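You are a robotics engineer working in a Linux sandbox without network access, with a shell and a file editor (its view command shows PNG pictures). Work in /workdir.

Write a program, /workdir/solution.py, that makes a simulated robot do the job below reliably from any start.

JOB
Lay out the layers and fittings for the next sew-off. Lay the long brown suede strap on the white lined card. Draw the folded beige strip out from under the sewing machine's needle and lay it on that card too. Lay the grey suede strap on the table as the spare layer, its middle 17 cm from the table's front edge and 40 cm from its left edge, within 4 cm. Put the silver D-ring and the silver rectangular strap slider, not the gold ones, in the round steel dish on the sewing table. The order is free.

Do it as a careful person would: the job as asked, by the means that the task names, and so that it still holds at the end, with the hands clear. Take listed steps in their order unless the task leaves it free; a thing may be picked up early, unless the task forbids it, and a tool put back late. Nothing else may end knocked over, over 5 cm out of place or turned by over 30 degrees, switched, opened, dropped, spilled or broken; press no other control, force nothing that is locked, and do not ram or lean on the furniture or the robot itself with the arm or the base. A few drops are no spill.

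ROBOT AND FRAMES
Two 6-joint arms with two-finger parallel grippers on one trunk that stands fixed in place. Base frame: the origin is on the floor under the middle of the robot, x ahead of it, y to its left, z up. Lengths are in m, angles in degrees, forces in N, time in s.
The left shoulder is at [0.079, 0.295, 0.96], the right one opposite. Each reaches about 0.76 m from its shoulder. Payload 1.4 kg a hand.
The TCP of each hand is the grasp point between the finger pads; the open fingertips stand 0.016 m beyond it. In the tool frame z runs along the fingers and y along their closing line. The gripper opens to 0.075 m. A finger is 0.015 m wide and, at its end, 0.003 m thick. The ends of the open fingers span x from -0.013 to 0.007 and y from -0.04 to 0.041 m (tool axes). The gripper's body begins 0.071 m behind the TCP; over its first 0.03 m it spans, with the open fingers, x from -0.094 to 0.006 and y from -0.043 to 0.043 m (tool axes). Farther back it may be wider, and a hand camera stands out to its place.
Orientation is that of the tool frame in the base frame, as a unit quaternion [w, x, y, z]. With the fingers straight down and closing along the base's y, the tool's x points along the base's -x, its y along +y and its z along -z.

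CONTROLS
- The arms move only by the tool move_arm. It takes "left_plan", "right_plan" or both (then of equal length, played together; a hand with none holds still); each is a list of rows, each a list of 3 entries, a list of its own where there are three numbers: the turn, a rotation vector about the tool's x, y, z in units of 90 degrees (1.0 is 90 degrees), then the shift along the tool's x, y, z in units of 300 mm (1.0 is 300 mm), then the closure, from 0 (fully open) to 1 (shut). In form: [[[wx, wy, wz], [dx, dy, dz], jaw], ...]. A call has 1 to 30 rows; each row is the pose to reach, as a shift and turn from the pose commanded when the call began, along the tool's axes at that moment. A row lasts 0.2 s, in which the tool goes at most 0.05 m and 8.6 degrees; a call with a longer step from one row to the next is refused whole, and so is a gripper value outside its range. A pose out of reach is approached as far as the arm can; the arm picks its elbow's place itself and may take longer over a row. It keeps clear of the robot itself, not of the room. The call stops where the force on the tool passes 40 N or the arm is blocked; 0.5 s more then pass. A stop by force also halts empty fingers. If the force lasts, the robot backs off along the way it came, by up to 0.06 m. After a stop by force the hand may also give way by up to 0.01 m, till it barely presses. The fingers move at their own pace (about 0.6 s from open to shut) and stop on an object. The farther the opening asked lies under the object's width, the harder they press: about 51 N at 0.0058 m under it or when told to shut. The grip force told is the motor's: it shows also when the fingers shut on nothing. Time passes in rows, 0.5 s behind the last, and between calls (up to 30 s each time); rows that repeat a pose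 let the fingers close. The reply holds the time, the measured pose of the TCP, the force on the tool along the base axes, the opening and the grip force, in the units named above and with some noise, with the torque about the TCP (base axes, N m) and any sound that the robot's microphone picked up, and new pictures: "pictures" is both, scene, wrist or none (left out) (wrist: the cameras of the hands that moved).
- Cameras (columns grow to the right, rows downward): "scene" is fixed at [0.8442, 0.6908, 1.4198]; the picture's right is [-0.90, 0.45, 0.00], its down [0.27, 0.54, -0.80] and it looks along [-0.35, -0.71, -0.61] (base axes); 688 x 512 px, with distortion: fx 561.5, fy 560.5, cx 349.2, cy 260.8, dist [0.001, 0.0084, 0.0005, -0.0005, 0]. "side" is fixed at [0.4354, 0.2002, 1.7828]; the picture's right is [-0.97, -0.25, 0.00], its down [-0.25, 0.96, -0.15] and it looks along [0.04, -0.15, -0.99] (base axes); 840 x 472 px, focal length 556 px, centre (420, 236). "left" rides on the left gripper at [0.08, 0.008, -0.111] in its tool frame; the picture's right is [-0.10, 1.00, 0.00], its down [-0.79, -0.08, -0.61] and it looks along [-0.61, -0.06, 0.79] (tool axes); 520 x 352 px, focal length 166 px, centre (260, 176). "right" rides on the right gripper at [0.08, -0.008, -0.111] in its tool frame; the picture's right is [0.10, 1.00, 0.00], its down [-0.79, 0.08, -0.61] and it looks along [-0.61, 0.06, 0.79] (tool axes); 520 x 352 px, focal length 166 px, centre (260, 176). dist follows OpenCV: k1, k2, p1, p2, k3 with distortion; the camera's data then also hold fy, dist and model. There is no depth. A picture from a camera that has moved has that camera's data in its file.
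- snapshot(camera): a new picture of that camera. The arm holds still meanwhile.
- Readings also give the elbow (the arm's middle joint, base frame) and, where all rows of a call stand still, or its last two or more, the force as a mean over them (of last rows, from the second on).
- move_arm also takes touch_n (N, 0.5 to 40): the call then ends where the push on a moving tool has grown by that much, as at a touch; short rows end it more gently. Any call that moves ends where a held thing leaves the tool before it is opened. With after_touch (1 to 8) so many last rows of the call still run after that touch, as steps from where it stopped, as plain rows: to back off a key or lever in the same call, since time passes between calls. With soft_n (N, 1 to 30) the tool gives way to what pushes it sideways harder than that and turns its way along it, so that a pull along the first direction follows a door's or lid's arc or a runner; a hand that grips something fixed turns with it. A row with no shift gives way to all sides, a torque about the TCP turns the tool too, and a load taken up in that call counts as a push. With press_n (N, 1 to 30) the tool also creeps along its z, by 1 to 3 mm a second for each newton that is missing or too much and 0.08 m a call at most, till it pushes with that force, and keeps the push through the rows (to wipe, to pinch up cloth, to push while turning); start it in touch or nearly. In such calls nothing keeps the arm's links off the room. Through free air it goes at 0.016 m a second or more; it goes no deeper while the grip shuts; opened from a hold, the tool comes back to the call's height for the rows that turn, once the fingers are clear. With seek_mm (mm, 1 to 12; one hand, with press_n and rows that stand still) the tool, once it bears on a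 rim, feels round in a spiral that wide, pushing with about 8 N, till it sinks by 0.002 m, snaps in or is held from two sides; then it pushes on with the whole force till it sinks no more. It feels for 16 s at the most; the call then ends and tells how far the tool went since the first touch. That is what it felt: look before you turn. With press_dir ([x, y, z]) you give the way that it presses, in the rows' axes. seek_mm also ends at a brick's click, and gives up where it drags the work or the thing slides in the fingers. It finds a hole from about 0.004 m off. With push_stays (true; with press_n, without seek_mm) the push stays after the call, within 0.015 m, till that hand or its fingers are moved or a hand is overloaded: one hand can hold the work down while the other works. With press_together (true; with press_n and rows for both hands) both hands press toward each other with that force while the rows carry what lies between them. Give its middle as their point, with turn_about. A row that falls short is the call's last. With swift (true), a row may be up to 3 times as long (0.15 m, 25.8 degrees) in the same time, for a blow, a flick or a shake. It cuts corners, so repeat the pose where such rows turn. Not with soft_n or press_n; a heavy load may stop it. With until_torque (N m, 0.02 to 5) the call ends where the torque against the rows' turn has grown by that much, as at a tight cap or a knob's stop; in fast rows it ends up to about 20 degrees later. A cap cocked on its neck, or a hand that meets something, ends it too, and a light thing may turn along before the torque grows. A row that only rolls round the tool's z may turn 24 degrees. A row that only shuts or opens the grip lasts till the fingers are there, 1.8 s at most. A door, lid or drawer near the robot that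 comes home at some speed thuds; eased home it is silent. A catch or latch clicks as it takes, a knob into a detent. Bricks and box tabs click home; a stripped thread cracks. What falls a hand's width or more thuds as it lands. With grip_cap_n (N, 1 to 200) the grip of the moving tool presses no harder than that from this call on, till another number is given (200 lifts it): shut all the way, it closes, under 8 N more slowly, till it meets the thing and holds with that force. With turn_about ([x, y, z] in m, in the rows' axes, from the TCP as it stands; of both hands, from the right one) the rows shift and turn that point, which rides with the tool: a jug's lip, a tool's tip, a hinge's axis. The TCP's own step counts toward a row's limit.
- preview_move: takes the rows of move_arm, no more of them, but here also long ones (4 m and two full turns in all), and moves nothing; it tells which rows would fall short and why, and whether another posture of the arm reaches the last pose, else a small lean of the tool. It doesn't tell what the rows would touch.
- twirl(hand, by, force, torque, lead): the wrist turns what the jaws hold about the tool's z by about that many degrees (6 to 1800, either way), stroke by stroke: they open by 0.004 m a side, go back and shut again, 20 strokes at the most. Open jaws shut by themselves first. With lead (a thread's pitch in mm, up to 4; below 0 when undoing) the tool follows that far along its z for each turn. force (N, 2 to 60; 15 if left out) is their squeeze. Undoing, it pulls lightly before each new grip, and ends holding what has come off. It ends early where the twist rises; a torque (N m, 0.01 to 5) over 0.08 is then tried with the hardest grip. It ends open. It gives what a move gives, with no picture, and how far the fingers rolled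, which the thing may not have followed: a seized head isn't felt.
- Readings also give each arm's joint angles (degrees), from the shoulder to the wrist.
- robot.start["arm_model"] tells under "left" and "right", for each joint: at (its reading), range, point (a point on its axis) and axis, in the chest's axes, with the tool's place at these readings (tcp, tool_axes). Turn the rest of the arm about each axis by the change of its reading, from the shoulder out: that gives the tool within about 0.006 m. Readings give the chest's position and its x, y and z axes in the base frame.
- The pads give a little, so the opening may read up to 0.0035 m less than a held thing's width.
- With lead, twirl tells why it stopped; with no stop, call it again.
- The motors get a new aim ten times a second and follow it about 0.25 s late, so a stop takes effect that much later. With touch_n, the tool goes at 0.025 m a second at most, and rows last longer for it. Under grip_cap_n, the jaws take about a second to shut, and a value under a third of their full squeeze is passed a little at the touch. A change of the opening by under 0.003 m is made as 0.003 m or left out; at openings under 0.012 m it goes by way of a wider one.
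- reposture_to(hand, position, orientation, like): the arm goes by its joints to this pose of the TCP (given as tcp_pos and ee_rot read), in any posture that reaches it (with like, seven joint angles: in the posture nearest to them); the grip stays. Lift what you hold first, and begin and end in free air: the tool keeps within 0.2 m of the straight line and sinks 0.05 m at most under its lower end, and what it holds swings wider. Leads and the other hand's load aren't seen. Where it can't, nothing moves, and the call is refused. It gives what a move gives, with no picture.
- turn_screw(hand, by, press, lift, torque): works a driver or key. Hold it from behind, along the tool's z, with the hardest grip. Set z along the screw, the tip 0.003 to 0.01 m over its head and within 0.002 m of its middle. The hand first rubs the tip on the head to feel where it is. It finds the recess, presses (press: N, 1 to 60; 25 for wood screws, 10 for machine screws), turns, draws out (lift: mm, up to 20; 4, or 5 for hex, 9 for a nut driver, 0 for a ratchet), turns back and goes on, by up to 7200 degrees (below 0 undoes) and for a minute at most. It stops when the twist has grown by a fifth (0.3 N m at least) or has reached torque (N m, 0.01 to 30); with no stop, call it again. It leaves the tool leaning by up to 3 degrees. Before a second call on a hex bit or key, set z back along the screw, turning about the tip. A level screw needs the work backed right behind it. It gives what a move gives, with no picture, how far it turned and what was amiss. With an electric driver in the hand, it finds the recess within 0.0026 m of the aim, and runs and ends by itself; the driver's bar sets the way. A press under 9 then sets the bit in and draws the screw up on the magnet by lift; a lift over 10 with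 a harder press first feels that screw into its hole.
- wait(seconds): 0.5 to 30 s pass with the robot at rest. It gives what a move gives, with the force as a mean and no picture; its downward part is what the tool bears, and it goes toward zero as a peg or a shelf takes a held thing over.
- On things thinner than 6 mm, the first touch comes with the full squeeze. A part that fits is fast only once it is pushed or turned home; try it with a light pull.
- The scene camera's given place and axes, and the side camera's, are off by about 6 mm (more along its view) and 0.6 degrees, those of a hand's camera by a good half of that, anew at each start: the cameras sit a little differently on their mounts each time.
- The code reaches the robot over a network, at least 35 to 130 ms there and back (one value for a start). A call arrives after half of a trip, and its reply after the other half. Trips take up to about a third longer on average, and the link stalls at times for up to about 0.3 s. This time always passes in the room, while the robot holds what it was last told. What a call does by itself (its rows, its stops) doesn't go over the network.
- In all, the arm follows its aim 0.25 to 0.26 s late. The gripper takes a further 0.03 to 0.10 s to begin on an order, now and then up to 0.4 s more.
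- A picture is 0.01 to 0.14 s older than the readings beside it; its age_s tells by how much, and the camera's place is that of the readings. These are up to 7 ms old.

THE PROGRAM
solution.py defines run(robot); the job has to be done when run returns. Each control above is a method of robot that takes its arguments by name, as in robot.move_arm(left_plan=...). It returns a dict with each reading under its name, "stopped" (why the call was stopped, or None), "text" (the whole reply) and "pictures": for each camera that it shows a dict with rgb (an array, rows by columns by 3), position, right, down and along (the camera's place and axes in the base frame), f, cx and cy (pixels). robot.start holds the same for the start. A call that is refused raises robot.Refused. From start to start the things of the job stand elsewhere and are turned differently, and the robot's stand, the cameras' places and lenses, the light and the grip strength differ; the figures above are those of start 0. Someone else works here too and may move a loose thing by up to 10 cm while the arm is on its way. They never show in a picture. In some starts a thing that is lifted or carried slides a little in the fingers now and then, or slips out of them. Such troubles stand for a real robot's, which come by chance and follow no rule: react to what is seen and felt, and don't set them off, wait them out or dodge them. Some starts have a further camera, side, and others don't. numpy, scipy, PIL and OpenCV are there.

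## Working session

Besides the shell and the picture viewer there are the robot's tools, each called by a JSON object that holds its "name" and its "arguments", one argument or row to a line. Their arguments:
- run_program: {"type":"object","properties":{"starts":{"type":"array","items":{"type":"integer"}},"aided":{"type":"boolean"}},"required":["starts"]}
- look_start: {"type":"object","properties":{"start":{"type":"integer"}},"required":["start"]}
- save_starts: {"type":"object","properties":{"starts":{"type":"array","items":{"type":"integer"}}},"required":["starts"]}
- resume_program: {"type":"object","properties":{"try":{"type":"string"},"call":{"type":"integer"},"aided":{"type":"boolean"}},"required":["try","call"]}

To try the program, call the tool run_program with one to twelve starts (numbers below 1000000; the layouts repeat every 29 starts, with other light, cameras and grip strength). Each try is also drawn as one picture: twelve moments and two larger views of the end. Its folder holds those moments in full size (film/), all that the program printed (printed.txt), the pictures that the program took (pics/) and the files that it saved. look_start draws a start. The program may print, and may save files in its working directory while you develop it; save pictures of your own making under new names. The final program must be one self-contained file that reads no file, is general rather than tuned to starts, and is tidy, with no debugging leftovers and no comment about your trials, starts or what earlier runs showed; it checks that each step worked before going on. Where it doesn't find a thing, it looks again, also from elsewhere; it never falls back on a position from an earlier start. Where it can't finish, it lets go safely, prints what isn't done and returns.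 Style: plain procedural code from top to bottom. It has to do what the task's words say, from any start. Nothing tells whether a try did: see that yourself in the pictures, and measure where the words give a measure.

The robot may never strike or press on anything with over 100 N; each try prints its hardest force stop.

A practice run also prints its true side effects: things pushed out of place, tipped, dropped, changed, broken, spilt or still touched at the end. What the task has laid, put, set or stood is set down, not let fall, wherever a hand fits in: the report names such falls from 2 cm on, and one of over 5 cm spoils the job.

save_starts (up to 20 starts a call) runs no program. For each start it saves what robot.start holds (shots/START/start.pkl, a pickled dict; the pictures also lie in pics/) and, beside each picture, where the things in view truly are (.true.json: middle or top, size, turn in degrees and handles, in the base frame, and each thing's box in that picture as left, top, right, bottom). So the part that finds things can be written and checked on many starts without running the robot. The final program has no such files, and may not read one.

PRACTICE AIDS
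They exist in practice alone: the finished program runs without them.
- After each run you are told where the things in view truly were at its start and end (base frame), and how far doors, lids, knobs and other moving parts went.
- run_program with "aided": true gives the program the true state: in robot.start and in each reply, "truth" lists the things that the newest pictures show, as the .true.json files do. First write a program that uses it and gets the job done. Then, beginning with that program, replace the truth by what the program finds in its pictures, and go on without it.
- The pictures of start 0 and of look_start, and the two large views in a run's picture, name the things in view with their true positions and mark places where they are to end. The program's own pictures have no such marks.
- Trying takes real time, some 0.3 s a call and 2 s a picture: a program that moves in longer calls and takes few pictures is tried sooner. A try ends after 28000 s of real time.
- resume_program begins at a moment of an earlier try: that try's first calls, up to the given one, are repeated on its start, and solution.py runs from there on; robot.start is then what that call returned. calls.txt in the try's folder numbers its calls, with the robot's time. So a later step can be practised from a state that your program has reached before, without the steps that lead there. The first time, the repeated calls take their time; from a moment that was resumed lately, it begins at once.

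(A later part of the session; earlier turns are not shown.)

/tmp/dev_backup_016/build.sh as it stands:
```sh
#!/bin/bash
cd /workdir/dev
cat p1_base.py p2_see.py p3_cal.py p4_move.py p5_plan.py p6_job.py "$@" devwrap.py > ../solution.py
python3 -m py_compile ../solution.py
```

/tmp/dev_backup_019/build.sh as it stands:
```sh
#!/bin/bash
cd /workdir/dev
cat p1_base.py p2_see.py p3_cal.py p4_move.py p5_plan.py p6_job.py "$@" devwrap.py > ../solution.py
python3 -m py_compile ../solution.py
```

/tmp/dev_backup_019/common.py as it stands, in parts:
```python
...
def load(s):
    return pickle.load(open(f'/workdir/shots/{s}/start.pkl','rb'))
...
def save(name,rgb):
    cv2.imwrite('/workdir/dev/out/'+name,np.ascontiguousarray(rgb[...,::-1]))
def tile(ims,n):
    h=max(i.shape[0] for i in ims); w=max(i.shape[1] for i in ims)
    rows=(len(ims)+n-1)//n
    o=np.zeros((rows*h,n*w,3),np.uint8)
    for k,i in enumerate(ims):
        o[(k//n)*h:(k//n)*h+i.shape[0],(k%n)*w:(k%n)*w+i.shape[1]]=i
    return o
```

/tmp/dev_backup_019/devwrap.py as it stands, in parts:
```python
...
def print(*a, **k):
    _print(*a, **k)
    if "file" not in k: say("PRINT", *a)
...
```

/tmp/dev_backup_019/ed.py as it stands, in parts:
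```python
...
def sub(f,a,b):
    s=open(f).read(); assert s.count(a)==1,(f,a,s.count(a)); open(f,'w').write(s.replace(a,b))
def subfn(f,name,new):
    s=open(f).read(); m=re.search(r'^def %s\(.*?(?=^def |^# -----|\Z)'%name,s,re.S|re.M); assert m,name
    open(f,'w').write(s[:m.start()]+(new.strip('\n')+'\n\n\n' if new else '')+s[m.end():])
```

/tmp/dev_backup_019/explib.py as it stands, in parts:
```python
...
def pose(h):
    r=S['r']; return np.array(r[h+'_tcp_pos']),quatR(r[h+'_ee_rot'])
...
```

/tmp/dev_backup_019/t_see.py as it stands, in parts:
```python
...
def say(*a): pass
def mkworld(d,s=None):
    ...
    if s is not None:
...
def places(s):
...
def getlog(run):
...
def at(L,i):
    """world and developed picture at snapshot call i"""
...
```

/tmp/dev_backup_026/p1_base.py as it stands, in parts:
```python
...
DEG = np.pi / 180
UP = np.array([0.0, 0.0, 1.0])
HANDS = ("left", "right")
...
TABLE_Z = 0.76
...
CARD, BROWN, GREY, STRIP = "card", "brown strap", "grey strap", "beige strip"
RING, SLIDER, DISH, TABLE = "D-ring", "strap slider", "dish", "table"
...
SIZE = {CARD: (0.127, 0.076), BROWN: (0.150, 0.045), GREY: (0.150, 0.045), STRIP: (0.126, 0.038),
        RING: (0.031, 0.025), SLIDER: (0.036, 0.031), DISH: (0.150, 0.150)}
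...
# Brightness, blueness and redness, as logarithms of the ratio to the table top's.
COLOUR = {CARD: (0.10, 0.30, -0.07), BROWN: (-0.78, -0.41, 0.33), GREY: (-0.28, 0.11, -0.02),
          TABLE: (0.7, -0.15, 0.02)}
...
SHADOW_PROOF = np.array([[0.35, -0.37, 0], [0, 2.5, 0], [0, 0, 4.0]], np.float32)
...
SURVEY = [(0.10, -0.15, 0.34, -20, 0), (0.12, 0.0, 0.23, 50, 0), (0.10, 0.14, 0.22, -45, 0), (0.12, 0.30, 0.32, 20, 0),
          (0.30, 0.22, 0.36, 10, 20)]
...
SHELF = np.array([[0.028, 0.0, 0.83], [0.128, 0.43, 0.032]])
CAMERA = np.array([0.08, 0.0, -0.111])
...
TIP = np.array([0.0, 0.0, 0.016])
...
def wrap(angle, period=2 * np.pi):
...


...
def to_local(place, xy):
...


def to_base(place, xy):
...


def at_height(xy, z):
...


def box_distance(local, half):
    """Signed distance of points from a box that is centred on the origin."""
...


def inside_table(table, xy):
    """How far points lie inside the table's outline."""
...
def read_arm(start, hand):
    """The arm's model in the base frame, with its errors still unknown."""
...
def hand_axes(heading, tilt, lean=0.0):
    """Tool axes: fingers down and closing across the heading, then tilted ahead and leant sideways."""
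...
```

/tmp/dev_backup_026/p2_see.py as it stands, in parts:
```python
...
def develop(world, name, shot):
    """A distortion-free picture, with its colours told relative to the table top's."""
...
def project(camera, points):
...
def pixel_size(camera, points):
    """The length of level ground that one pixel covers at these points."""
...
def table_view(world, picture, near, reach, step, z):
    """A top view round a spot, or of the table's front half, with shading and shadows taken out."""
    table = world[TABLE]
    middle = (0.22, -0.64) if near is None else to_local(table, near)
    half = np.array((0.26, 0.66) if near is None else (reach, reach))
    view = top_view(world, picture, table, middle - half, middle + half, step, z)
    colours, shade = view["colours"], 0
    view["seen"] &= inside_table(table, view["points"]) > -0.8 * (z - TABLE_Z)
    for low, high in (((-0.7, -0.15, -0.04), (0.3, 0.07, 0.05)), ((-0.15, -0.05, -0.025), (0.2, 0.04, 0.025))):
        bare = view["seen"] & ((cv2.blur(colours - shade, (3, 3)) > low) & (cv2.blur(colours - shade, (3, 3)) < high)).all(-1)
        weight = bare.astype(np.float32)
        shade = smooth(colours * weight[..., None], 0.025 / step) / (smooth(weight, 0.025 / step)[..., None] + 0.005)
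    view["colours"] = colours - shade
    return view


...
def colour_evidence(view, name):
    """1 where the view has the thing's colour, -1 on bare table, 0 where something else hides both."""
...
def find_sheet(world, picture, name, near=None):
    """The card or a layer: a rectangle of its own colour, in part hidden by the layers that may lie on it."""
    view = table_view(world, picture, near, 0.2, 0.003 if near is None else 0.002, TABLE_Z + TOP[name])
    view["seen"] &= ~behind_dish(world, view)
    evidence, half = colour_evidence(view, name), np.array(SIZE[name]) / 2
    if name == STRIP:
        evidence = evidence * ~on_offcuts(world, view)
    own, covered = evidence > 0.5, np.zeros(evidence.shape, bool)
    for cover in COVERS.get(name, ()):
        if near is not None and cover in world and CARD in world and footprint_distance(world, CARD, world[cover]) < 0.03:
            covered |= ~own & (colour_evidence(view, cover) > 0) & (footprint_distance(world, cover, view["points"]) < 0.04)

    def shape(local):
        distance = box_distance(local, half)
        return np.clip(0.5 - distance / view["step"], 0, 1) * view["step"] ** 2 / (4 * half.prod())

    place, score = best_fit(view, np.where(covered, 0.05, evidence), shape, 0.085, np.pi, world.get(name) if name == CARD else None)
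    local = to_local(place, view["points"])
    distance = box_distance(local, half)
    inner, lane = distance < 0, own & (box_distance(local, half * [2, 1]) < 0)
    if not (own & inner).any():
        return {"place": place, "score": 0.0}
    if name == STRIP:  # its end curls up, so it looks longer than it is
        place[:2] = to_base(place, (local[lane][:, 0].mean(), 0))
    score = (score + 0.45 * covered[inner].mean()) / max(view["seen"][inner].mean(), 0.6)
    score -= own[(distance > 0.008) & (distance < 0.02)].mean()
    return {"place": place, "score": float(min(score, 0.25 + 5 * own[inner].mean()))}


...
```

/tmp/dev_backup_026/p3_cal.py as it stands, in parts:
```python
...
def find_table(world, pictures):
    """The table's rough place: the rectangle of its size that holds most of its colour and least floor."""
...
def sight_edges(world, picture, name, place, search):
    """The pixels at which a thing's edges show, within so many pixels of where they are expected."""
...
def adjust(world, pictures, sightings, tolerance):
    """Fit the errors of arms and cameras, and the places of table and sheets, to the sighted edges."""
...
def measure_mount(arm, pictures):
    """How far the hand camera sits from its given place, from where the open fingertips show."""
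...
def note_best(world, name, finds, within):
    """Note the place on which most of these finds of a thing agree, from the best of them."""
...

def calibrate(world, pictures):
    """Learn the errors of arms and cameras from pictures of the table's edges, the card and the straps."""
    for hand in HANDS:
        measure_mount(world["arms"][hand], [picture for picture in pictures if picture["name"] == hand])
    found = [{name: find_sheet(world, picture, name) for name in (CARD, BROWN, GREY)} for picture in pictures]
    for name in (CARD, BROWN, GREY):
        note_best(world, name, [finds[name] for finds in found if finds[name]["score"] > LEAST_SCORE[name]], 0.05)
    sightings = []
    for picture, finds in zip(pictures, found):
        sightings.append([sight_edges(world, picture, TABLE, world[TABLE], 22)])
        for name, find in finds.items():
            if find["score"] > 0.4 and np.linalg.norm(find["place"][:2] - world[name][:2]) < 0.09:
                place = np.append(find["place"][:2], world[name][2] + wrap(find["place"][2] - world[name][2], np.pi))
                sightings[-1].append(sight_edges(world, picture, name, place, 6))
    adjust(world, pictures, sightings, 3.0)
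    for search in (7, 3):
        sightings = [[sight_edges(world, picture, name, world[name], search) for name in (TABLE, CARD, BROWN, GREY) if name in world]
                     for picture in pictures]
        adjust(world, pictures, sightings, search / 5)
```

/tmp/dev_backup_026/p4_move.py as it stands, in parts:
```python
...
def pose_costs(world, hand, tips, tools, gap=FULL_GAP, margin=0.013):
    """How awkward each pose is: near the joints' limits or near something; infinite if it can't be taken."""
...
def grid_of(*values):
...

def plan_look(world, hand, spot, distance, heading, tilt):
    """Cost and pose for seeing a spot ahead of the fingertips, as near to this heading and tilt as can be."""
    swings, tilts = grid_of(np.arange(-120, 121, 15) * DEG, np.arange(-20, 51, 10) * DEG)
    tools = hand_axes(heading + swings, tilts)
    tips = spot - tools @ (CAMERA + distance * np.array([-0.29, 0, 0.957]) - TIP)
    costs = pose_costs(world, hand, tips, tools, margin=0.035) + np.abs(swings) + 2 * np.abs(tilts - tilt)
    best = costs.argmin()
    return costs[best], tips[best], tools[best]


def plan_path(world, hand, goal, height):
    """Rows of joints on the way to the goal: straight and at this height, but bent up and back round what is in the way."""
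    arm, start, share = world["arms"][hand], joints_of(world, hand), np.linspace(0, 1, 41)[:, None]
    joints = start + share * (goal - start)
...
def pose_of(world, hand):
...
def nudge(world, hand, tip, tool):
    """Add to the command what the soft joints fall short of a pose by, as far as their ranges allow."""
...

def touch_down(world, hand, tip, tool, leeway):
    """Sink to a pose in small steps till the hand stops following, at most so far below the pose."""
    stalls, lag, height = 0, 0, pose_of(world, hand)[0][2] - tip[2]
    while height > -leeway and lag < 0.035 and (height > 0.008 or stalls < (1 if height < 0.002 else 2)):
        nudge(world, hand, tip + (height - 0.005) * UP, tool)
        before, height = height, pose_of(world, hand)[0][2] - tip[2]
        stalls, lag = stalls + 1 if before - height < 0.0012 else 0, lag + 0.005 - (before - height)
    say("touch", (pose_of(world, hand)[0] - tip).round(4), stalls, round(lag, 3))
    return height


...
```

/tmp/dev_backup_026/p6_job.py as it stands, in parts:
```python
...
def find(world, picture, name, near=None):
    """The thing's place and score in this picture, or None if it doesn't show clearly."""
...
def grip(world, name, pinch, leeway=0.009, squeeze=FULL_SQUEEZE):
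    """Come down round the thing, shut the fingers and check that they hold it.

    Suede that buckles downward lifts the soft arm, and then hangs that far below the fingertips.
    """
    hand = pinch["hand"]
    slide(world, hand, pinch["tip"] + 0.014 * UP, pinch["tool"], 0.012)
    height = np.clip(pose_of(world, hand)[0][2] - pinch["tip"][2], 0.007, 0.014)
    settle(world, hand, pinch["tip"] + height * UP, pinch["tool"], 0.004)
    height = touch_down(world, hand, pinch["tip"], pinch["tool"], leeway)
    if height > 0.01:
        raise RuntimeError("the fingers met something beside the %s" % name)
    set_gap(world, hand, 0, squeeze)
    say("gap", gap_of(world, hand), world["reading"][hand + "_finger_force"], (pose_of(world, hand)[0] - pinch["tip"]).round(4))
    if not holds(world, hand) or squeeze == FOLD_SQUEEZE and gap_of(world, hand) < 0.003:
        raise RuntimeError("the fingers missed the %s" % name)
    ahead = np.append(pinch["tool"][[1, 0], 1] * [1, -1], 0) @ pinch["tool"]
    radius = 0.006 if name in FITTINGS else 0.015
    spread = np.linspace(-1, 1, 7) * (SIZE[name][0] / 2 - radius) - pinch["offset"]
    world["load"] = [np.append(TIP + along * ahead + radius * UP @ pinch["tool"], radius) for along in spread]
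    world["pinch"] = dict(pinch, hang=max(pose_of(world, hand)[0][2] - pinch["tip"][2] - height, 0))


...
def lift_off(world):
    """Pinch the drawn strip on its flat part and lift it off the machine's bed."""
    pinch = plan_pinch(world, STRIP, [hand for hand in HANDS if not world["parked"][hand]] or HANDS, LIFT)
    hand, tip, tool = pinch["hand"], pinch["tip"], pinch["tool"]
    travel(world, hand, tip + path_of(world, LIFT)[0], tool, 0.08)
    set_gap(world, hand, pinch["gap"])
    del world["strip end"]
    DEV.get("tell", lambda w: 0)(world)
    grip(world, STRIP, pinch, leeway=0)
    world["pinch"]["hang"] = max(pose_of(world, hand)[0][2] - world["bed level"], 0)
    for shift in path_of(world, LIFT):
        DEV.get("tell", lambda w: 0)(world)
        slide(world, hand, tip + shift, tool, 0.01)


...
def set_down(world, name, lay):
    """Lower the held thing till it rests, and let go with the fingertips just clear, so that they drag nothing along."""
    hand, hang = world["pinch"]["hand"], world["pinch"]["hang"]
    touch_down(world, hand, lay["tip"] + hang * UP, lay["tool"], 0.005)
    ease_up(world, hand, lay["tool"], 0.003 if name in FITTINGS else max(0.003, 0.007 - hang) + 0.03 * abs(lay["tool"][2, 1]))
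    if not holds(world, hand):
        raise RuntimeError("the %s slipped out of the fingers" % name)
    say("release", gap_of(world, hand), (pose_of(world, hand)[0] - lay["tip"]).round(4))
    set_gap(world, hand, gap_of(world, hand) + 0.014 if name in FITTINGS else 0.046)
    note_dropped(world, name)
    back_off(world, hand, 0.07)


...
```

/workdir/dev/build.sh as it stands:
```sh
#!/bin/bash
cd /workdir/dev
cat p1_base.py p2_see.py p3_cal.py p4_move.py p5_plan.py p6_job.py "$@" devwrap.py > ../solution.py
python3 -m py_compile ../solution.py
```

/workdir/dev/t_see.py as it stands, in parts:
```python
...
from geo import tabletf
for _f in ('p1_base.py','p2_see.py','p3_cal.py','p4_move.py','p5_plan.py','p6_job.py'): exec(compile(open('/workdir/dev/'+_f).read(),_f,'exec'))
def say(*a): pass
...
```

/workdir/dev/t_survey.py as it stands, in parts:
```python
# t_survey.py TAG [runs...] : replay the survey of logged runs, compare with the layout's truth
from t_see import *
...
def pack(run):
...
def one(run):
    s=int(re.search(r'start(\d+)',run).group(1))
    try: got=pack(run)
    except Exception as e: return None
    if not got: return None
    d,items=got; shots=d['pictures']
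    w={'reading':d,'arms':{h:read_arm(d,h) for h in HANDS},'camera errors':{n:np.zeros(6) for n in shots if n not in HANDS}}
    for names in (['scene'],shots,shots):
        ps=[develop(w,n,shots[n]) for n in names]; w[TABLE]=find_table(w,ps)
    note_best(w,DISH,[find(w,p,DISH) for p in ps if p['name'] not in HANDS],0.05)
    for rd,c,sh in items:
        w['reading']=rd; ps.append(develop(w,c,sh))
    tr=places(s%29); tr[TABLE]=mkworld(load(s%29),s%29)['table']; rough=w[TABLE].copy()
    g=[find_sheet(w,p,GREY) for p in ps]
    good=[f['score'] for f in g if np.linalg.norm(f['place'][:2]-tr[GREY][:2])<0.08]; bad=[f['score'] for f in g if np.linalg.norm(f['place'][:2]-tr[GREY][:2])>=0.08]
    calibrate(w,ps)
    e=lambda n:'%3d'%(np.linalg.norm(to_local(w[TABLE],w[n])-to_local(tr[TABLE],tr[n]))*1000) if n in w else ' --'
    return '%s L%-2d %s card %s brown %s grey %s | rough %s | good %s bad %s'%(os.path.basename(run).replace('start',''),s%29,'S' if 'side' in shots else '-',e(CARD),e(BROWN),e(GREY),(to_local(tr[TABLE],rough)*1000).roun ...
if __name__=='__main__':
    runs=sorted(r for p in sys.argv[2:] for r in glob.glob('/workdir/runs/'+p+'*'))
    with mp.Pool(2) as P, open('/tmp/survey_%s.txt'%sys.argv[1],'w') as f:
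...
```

```bash
cd /workdir/dev && ls ../shots/*/pics/*side*.png | wc -l; ls ../shots | wc -l; for r in ../runs/*; do ls $r/pics 2>/dev/null | grep -q side || echo -n "$r "; done; echo; python3 - <<'EOF'
from ed import *
sub('p2_see.py',"""    score -= own[(distance > 0.008) & (distance < 0.02)].mean()
""","""    score -= (own | (inside_table(world[TABLE], view["points"]) < 0))[(distance > 0.008) & (distance < 0.02)].mean()
""")
subfn('p3_cal.py','calibrate','''
def calibrate(world, pictures):
    """Learn the errors of arms and cameras from pictures of the table's edges, the card and the straps.

    The grey strap has the floor's colour, so it is looked for only when the table's edges are well known.
    """
    for hand in HANDS:
        measure_mount(world["arms"][hand], [picture for picture in pictures if picture["name"] == hand])
    sightings = [[sight_edges(world, picture, TABLE, world[TABLE], 22)] for picture in pictures]
    for names in ((CARD, BROWN), (GREY,)):
        for name in names:
            finds = [find(world, picture, name) for picture in pictures]
            note_best(world, name, finds, 0.05)
            for picture, edges, found in zip(pictures, sightings, finds):
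                if found and found["score"] > 0.4 and np.linalg.norm(found["place"][:2] - world[name][:2]) < 0.09:
                    place = np.append(found["place"][:2], world[name][2] + wrap(found["place"][2] - world[name][2], np.pi))
                    edges.append(sight_edges(world, picture, name, place, 6))
        adjust(world, pictures, sightings, 3.0)
    for search in (7, 3):
        sightings = [[sight_edges(world, picture, name, world[name], search) for name in (TABLE, CARD, BROWN, GREY) if name in world]
                     for picture in pictures]
        adjust(world, pictures, sightings, search / 5)
''')
sub('t_survey.py',"""    g=[find_sheet(w,p,GREY) for p in ps]
    good=""","""    calibrate(w,ps)
    g=[find_sheet(w,p,GREY) for p in ps]
    good=""")
sub('t_survey.py',"""    calibrate(w,ps)
    e=""","""    e=""")
EOF
export OMP_NUM_THREADS=1 OPENBLAS_NUM_THREADS=1; time python3 t_survey.py new 019 023 025 027; cat /tmp/survey_new.txt
```

```text
40
40
../runs/010_start46 ../runs/012_start75 ../runs/013_start75 ../runs/015_start104 ../runs/024_start183 ../runs/026_start204 ../runs/028_start215 ../runs/029_start215 ../runs/030_start215 
019_147 L2  S card   6 brown   5 grey   4 | rough [-0.  0.] | good [0.91 0.91 0.85] bad [0.5  0.14]
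019_149 L4  S card   4 brown   4 grey   3 | rough [-10. -10.] | good [0.91 0.9  0.85] bad [0.09 0.06]
019_152 L7  S card   3 brown   3 grey   4 | rough [10. -0.] | good [0.69 0.64 0.61] bad [0.26 0.15]
019_155 L10 S card   6 brown   6 grey   5 | rough [-0. 30.] | good [0.87 0.84 0.83] bad [0.49 0.11]
019_158 L13 S card   7 brown   5 grey   3 | rough [-10. -10.] | good [0.81 0.81 0.8 ] bad [0.48 0.22]
019_159 L14 S card   6 brown   5 grey   3 | rough [-46. -15.] | good [0.85 0.82 0.82] bad [0.45 0.04]
019_162 L17 S card   5 brown   4 grey   3 | rough [-0.  0.] | good [0.9  0.9  0.84] bad [0.23 0.11]
019_166 L21 S card   6 brown   6 grey   4 | rough [ -0. -10.] | good [0.82 0.82 0.8 ] bad [0.55 0.23]
019_171 L26 S card   6 brown   5 grey   4 | rough [-10.   0.] | good [0.91 0.88 0.87] bad [ 0.1 -0.1]
019_173 L28 S card   8 brown   7 grey   6 | rough [ -0. -20.] | good [0.9  0.77 0.75] bad [0.47 0.22]
023_174 L0  S card   5 brown   4 grey   3 | rough [-0.  0.] | good [0.89 0.88 0.88] bad [0.51 0.1 ]
023_178 L4  S card   5 brown   4 grey   3 | rough [-0.  0.] | good [0.76 0.76 0.55] bad [0.55 0.42]
023_180 L6  S card   5 brown   4 grey   4 | rough [ 8. 16.] | good [0.95 0.94 0.9 ] bad [0.5  0.12]
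023_183 L9  S card   4 brown   3 grey   2 | rough [-10. -20.] | good [0.93 0.93 0.9 ] bad [0.09 0.06]
023_187 L13 S card   5 brown   4 grey  52 | rough [-10.   0.] | good [0.48 0.48 0.48] bad [0.46 0.16]
023_191 L17 S card   6 brown   5 grey   4 | rough [-20.   0.] | good [0.89 0.85 0.84] bad [0.45 0.29]
023_193 L19 S card   1 brown   1 grey   3 | rough [-0.  0.] | good [0.73 0.73 0.63] bad [0.41 0.17]
023_198 L24 S card   4 brown   4 grey   3 | rough [-0. 30.] | good [0.88 0.85 0.85] bad [0.49 0.25]
025_198 L24 S card   5 brown   4 grey   3 | rough [-0. 30.] | good [0.9  0.85 0.85] bad [0.2 0.2]
025_200 L26 S card   5 brown   5 grey   3 | rough [-10. -50.] | good [0.93 0.93 0.92] bad [ 0.07 -0.07]
025_201 L27 S card   5 brown   5 grey   4 | rough [-0. 30.] | good [0.91 0.79 0.74] bad [0.21 0.19]
025_202 L28 S card   8 brown   8 grey   7 | rough [ -0. -10.] | good [0.87 0.81 0.8 ] bad [0.15 0.05]
025_203 L0  S card   4 brown   3 grey   4 | rough [-10.   0.] | good [0.95 0.9  0.89] bad [0.26 0.07]
025_204 L1  S card   4 brown   4 grey   1 | rough [27.  5.] | good [0.88 0.81 0.8 ] bad [0.13 0.12]
025_205 L2  S card   6 brown   5 grey   4 | rough [-10.   0.] | good [0.9  0.83 0.82] bad [0.35 0.15]
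025_206 L3  S card   5 brown   5 grey   4 | rough [ -0. -10.] | good [0.92 0.91 0.91] bad [0.57 0.1 ]
025_207 L4  S card   3 brown   3 grey   3 | rough [ -0. -10.] | good [0.87 0.87 0.81] bad [0.3  0.07]
025_208 L5  S card  11 brown   9 grey   7 | rough [-10. -10.] | good [0.94 0.94 0.88] bad [0.36 0.08]
027_187 L13 S card   5 brown   4 grey  36 | rough [-10.   0.] | good [0.5  0.47 0.47] bad [0.47 0.12]
027_204 L1  S card   4 brown   4 grey   2 | rough [27.  5.] | good [0.89 0.81 0.81] bad [ 0.11 -0.15]
027_209 L6  S card   7 brown   6 grey   6 | rough [-0. 30.] | good [0.91 0.9  0.9 ] bad [0.61 0.07]
027_210 L7  S card   5 brown   4 grey   5 | rough [-0. -0.] | good [0.52 0.48 0.24] bad [0.27 0.26]
027_211 L8  S card   5 brown   5 grey   2 | rough [ -0. -10.] | good [0.92 0.91 0.9 ] bad [0.46 0.05]
027_212 L9  S card   3 brown   2 grey   2 | rough [-10. -20.] | good [0.9  0.89 0.81] bad [0.25 0.13]
027_215 L12 S card   3 brown   2 grey   0 | rough [ -0. -10.] | good [0.89 0.88 0.86] bad [0.39 0.11]
027_220 L17 S card   7 brown   5 grey   4 | rough [-0.  0.] | good [0.86 0.85 0.76] bad [0.36 0.2 ]
real	6m23.293s
user	12m9.765s
sys	0m1.169s
```

```bash
cd /workdir/dev && cat > t_g.py <<'EOF'
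from t_survey import *
def prep(run):
    run=glob.glob('/workdir/runs/'+run+'*')[0]; s=int(re.search(r'start(\d+)',run).group(1)); d,items=pack(run); shots=d['pictures']
    w={'reading':d,'arms':{h:read_arm(d,h) for h in HANDS},'camera errors':{n:np.zeros(6) for n in shots if n not in HANDS}}
    for names in (['scene'],shots,shots):
        ps=[develop(w,n,shots[n]) for n in names]; w[TABLE]=find_table(w,ps)
    for p,n in zip(ps,shots): p['rgb']=shots[n]['rgb']
    note_best(w,DISH,[find(w,p,DISH) for p in ps if p['name'] not in HANDS],0.05)
    for rd,c,sh in items:
        w['reading']=rd; ps.append(develop(w,c,sh)); ps[-1]['rgb']=sh['rgb']
    calibrate(w,ps); return w,ps,places(s%29)
if __name__=='__main__':
  ims=[]
  for run in sys.argv[1:]:
    w,ps,tr=prep(run)
    for i,p in enumerate(ps):
        f=find_sheet(w,p,GREY)
        if f['score']>0.35:
            v=table_view(w,p,f['place'],0.14,0.001,TABLE_Z+0.002); ev=colour_evidence(v,GREY)
            inner=box_distance(to_local(f['place'],v['points']),np.array(SIZE[GREY])/2)
            print(run,i,p['name'],f['place'].round(3),round(f['score'],2),(to_local(tr[GREY],f['place'])*1000).round(),np.median(v['colours'][(inner<-0.005)&v['seen']],0).round(2))
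            rgb=cv2.remap(p['rgb'],project(v['camera'],v['points']).astype(np.float32),None,cv2.INTER_LINEAR); rgb[np.abs(inner)<0.0007]=(255,0,0)
            ims.append(np.hstack([rgb,np.repeat((127+127*ev[...,None]).astype(np.uint8),3,2)]))
  save('a.png',tile([cv2.resize(i,(420,210)) for i in ims],4))
EOF
python3 t_g.py 027_start187 027_start209
```

```text
027_start187 0 scene [ 0.531  0.455 -0.081] 0.47 [0. 6.] [-0.31  0.06 -0.  ]
027_start187 2 left [0.537 0.455 2.982] 0.5 [6. 7.] [-0.28  0.08 -0.01]
027_start187 5 left [0.528 0.458 3.008] 0.43 [-3.  9.] [-0.32  0.06 -0.01]
027_start187 10 right [ 0.597  0.662 -0.055] 0.47 [ 52. 217.] [-0.34  0.07 -0.01]
027_start187 14 scene [ 0.531  0.455 -0.081] 0.47 [0. 6.] [-0.31  0.06 -0.  ]
027_start209 0 scene [ 0.475  0.407 -0.08 ] 0.9 [-6.  8.] [-0.32  0.11 -0.02]
027_start209 1 right [0.475 0.41  3.01 ] 0.73 [-6. 11.] [-0.31  0.11 -0.02]
027_start209 2 left [0.475 0.407 3.01 ] 0.76 [-6.  8.] [-0.32  0.09 -0.02]
027_start209 3 side [ 0.475  0.407 -0.08 ] 0.86 [-6.  8.] [-0.33  0.1  -0.02]
027_start209 4 left [ 0.475  0.41  -0.08 ] 0.75 [-6. 11.] [-0.35  0.08 -0.01]
027_start209 5 left [ 0.475  0.407 -0.08 ] 0.91 [-6.  8.] [-0.34  0.08 -0.02]
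027_start209 10 right [ 0.517  0.614 -0.053] 0.61 [ 21. 217.] [-0.35  0.1  -0.03]
027_start209 12 right [0.472 0.41  3.01 ] 0.68 [-9. 10.] [-0.31  0.1  -0.02]
027_start209 13 right [0.481 0.41  3.036] 0.45 [-0. 11.] [-0.32  0.1  -0.02]
027_start209 14 scene [ 0.475  0.407 -0.08 ] 0.9 [-6.  8.] [-0.32  0.11 -0.02]
027_start209 15 side [ 0.475  0.407 -0.08 ] 0.86 [-6.  8.] [-0.34  0.1  -0.02]
```

View /workdir/dev/out/a.png

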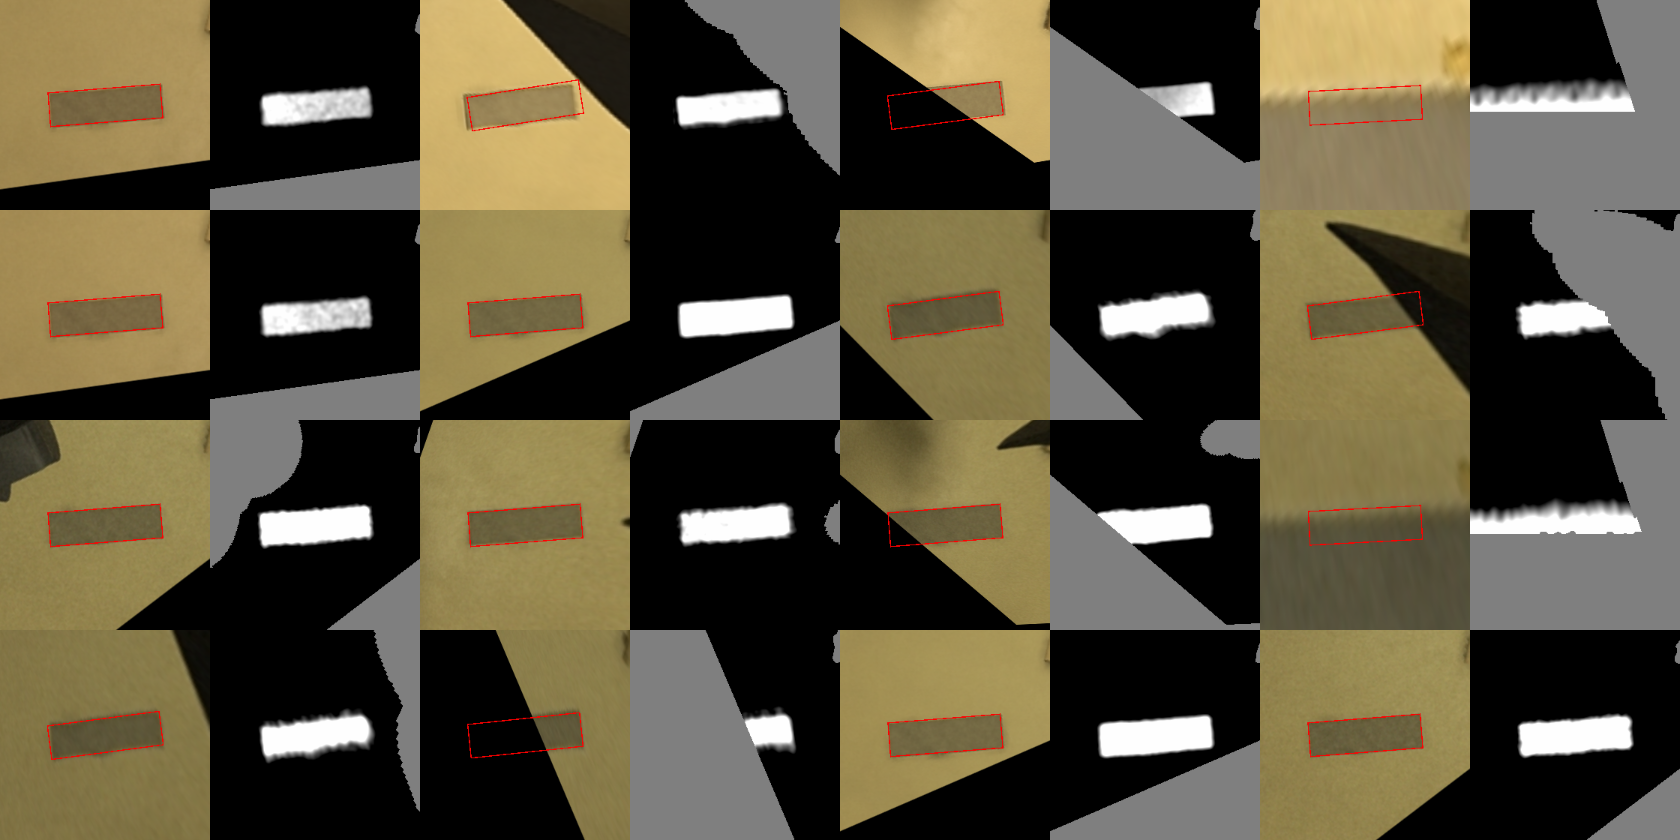

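```bash
cd /workdir/dev && cat > t_share.py <<'EOF'
from t_survey import *
def one(s):
    d=load(s); w=mkworld(d,s); tr=places(s); out=[]
    for cam in ('scene','side','left','right'):
        p=develop(w,cam,d['pictures'][cam]); row=[]
        for n in (GREY,BROWN,CARD):
            f=find_sheet(w,p,n,tr[n])
            if np.linalg.norm(f['place'][:2]-tr[n][:2])>0.05 or f['score']<0.15: row.append(np.nan); continue
            v=table_view(w,p,f['place'],0.1,0.002,TABLE_Z+0.002)
            inner=(box_distance(to_local(f['place'],v['points']),np.array(SIZE[n])/2)<-0.008)&v['seen']
            wanted=COLOUR[n]@SHADOW_PROOF; sh=v['colours']@SHADOW_PROOF@wanted/(wanted@wanted)
            row.append(np.median(sh[inner]) if inner.sum()>100 else np.nan)
        out.append(row)
    return out
with mp.Pool(2) as P: A=np.array(P.map(one,range(40)))
for j,n in enumerate((GREY,BROWN,CARD)):
    for i,c in enumerate(('scene','side','left','right')):
        a=A[:,i,j]; a=a[np.isfinite(a)]
        if len(a): print(n,c,len(a),np.percentile(a,[0,10,50,90,100]).round(2))
EOF
export OMP_NUM_THREADS=1 OPENBLAS_NUM_THREADS=1; time python3 t_share.py
```

```text
grey strap scene 39 [0.75 0.83 0.96 1.05 1.11]
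grey strap side 40 [0.68 0.78 0.93 1.   1.02]
grey strap left 38 [0.79 0.87 0.94 1.01 1.02]
grey strap right 23 [0.72 0.84 0.9  0.99 1.03]
brown strap scene 40 [0.95 0.97 1.01 1.03 1.05]
brown strap side 40 [0.98 1.01 1.04 1.07 1.08]
brown strap left 27 [0.97 0.99 1.02 1.07 1.09]
brown strap right 33 [0.95 0.97 1.01 1.03 1.04]
card scene 40 [0.97 1.01 1.04 1.06 1.08]
card side 40 [0.82 0.85 0.93 1.01 1.04]
card left 38 [0.91 0.93 0.96 0.99 1.01]
card right 30 [0.88 0.91 0.94 0.97 1.  ]
real	0m36.632s
user	1m9.629s
sys	0m0.819s
```

```bash
cd /workdir/dev && python3 - <<'EOF'
from ed import *
sub('p1_base.py',"GREY: (-0.28, 0.11, -0.02)","GREY: (-0.29, 0.09, -0.015)")
sub('p2_see.py',"""    view["seen"] &= inside_table(table, view["points"]) > -0.8 * (z - TABLE_Z)
""","""    view["seen"] &= inside_table(table, view["points"]) > -0.8 * (z - TABLE_Z)
    view["seen"] &= pixel_size(view["camera"], view["points"]) < 0.007
""")
subfn('p4_move.py','plan_look','''
def plan_look(world, hand, spot, distance, heading, tilt):
    """Cost and pose for seeing a spot ahead of the fingertips and past the shelf, as near to this heading and tilt as can be."""
    swings, tilts = grid_of(np.arange(-120, 121, 15) * DEG, np.arange(-20, 51, 10) * DEG)
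    tools = hand_axes(heading + swings, tilts)
    sights = tools @ (distance * np.array([-0.29, 0, 0.957]))
    tips = spot - sights - tools @ (CAMERA - TIP)
    passing = spot + sights * (SHELF[:, 2].sum() - spot[2]) / sights[:, 2:]
    costs = pose_costs(world, hand, tips, tools, margin=0.035) + np.abs(swings) + 2 * np.abs(tilts - tilt)
    costs += 40 * np.maximum(0.07 - box_distance(passing - SHELF[0], SHELF[1]), 0)
    best = costs.argmin()
    return costs[best], tips[best], tools[best]
''')
subfn('p4_move.py','touch_down','''
def touch_down(world, hand, tip, tool, below, above):
    """Sink to a pose in small steps till the hand stops following, within so much below and above the pose."""
    stalls, lag, height = 0, 0, pose_of(world, hand)[0][2] - tip[2]
    while height > -below and lag < 0.035 and (height > above or stalls < (1 if height < 0.002 else 2)):
        nudge(world, hand, tip + (height - 0.005) * UP, tool)
        before, height = height, pose_of(world, hand)[0][2] - tip[2]
        stalls, lag = stalls + 1 if before - height < 0.0012 else 0, lag + 0.005 - (before - height)
    say("touch", (pose_of(world, hand)[0] - tip).round(4), stalls, round(lag, 3))
    return height
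''')
sub('p6_job.py','pinch["tool"], leeway)','pinch["tool"], leeway, 0.008)')
sub('p6_job.py','lay["tool"], 0.005)\n','lay["tool"], 0.005, 0.014)\n')
sub('p6_job.py','''world["pinch"]["hang"] = max(pose_of(world, hand)[0][2] - world["bed level"], 0)''','''world["pinch"]["hang"] = np.clip(pose_of(world, hand)[0][2] - world["bed level"] + 0.01, 0, world["pinch"]["hang"])''')
EOF
cat > t_look7.py <<'EOF'
from t_see import *
np.set_printoptions(suppress=True,precision=3)
L=getlog('027_start210'); w,p=at(L,216)
for name,spot,dist in ((GREY,w[GREY],0.28),(CARD,w[CARD],0.28)):
  for h in (0,50,-50):
    c,tip,tool=plan_look(w,'left',at_height(spot,TABLE_Z),dist,w[TABLE][2]+h*DEG,0)
    print(name,h,round(c,2),tip,'eye',tip+tool@(CAMERA-TIP),'heading',round(np.arctan2(-tool[0,1],tool[1,1])/DEG),'z',tool[:,2])
for hand, inward in zip(HANDS, (-1, 1)):
    foot = to_local(w[TABLE], w["arms"][hand]["point"][0])
    for back, across, distance, heading, tilt in SURVEY:
        spot = at_height(to_base(w[TABLE], (back, foot[1] + inward * across)), TABLE_Z)
        c,tip,tool=plan_look(w,hand,spot,distance,w[TABLE][2]+heading*inward*DEG,tilt*DEG)
        print(hand,spot,round(c,2),tip,'heading',round(np.arctan2(-tool[0,1],tool[1,1])/DEG),'z',tool[:,2])
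EOF
python3 t_look7.py
```

```text
grey strap 0 1.73 [0.143 0.485 0.899] eye [0.056 0.536 1.01 ] heading -30 z [ 0.15  -0.087 -0.985]
grey strap 50 1.59 [0.203 0.44  0.892] eye [0.294 0.364 0.984] heading 140 z [-0.261  0.221 -0.94 ]
grey strap -50 0.87 [0.144 0.487 0.899] eye [0.062 0.545 1.01 ] heading -35 z [ 0.142 -0.1   -0.985]
card 0 0.0 [0.267 0.287 0.901] eye [0.211 0.231 1.028] heading 45 z [ 0.  0. -1.]
card 50 0.0 [0.268 0.287 0.901] eye [0.275 0.207 1.028] heading 95 z [ 0.  0. -1.]
card -50 0.35 [0.291 0.286 0.899] eye [0.235 0.291 1.038] heading -5 z [-0.173  0.016 -0.985]
left [0.04  0.492 0.76 ] 1.58 [0.032 0.475 0.958] heading 65 z [ 0.  0. -1.]
left [0.16  0.399 0.76 ] 3.11 [0.204 0.395 0.843] heading -5 z [-0.341  0.031 -0.94 ]
left [0.245 0.286 0.76 ] 0.39 [0.249 0.302 0.844] heading 75 z [ 0.  0. -1.]
left [0.372 0.186 0.76 ] 0.0 [0.36  0.181 0.939] heading 25 z [ 0.  0. -1.]
left [0.443 0.37  0.76 ] 0.0 [0.363 0.315 0.956] heading 35 z [ 0.281  0.195 -0.94 ]
right [ 0.552 -0.023  0.76 ] 0.7 [ 0.474 -0.059  0.94 ] heading 25 z [ 0.311  0.143 -0.94 ]
right [0.46  0.097 0.76 ] 0.98 [0.457 0.078 0.852] heading 80 z [ 0.061  0.337 -0.94 ]
right [0.347 0.182 0.76 ] 1.33 [0.336 0.176 0.844] heading 30 z [ 0.297  0.17  -0.94 ]
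right [0.249 0.31  0.76 ] 1.31 [0.231 0.211 0.909] heading 80 z [ 0.089  0.492 -0.866]
right [0.433 0.38  0.76 ] 0.7 [0.342 0.251 0.911] heading 55 z [ 0.371  0.525 -0.766]
```

```bash
cd /workdir/dev && ./build.sh && mkdir -p /tmp/dev_backup_031 && cp p*.py /tmp/dev_backup_031/
```

```text
(no output)
```

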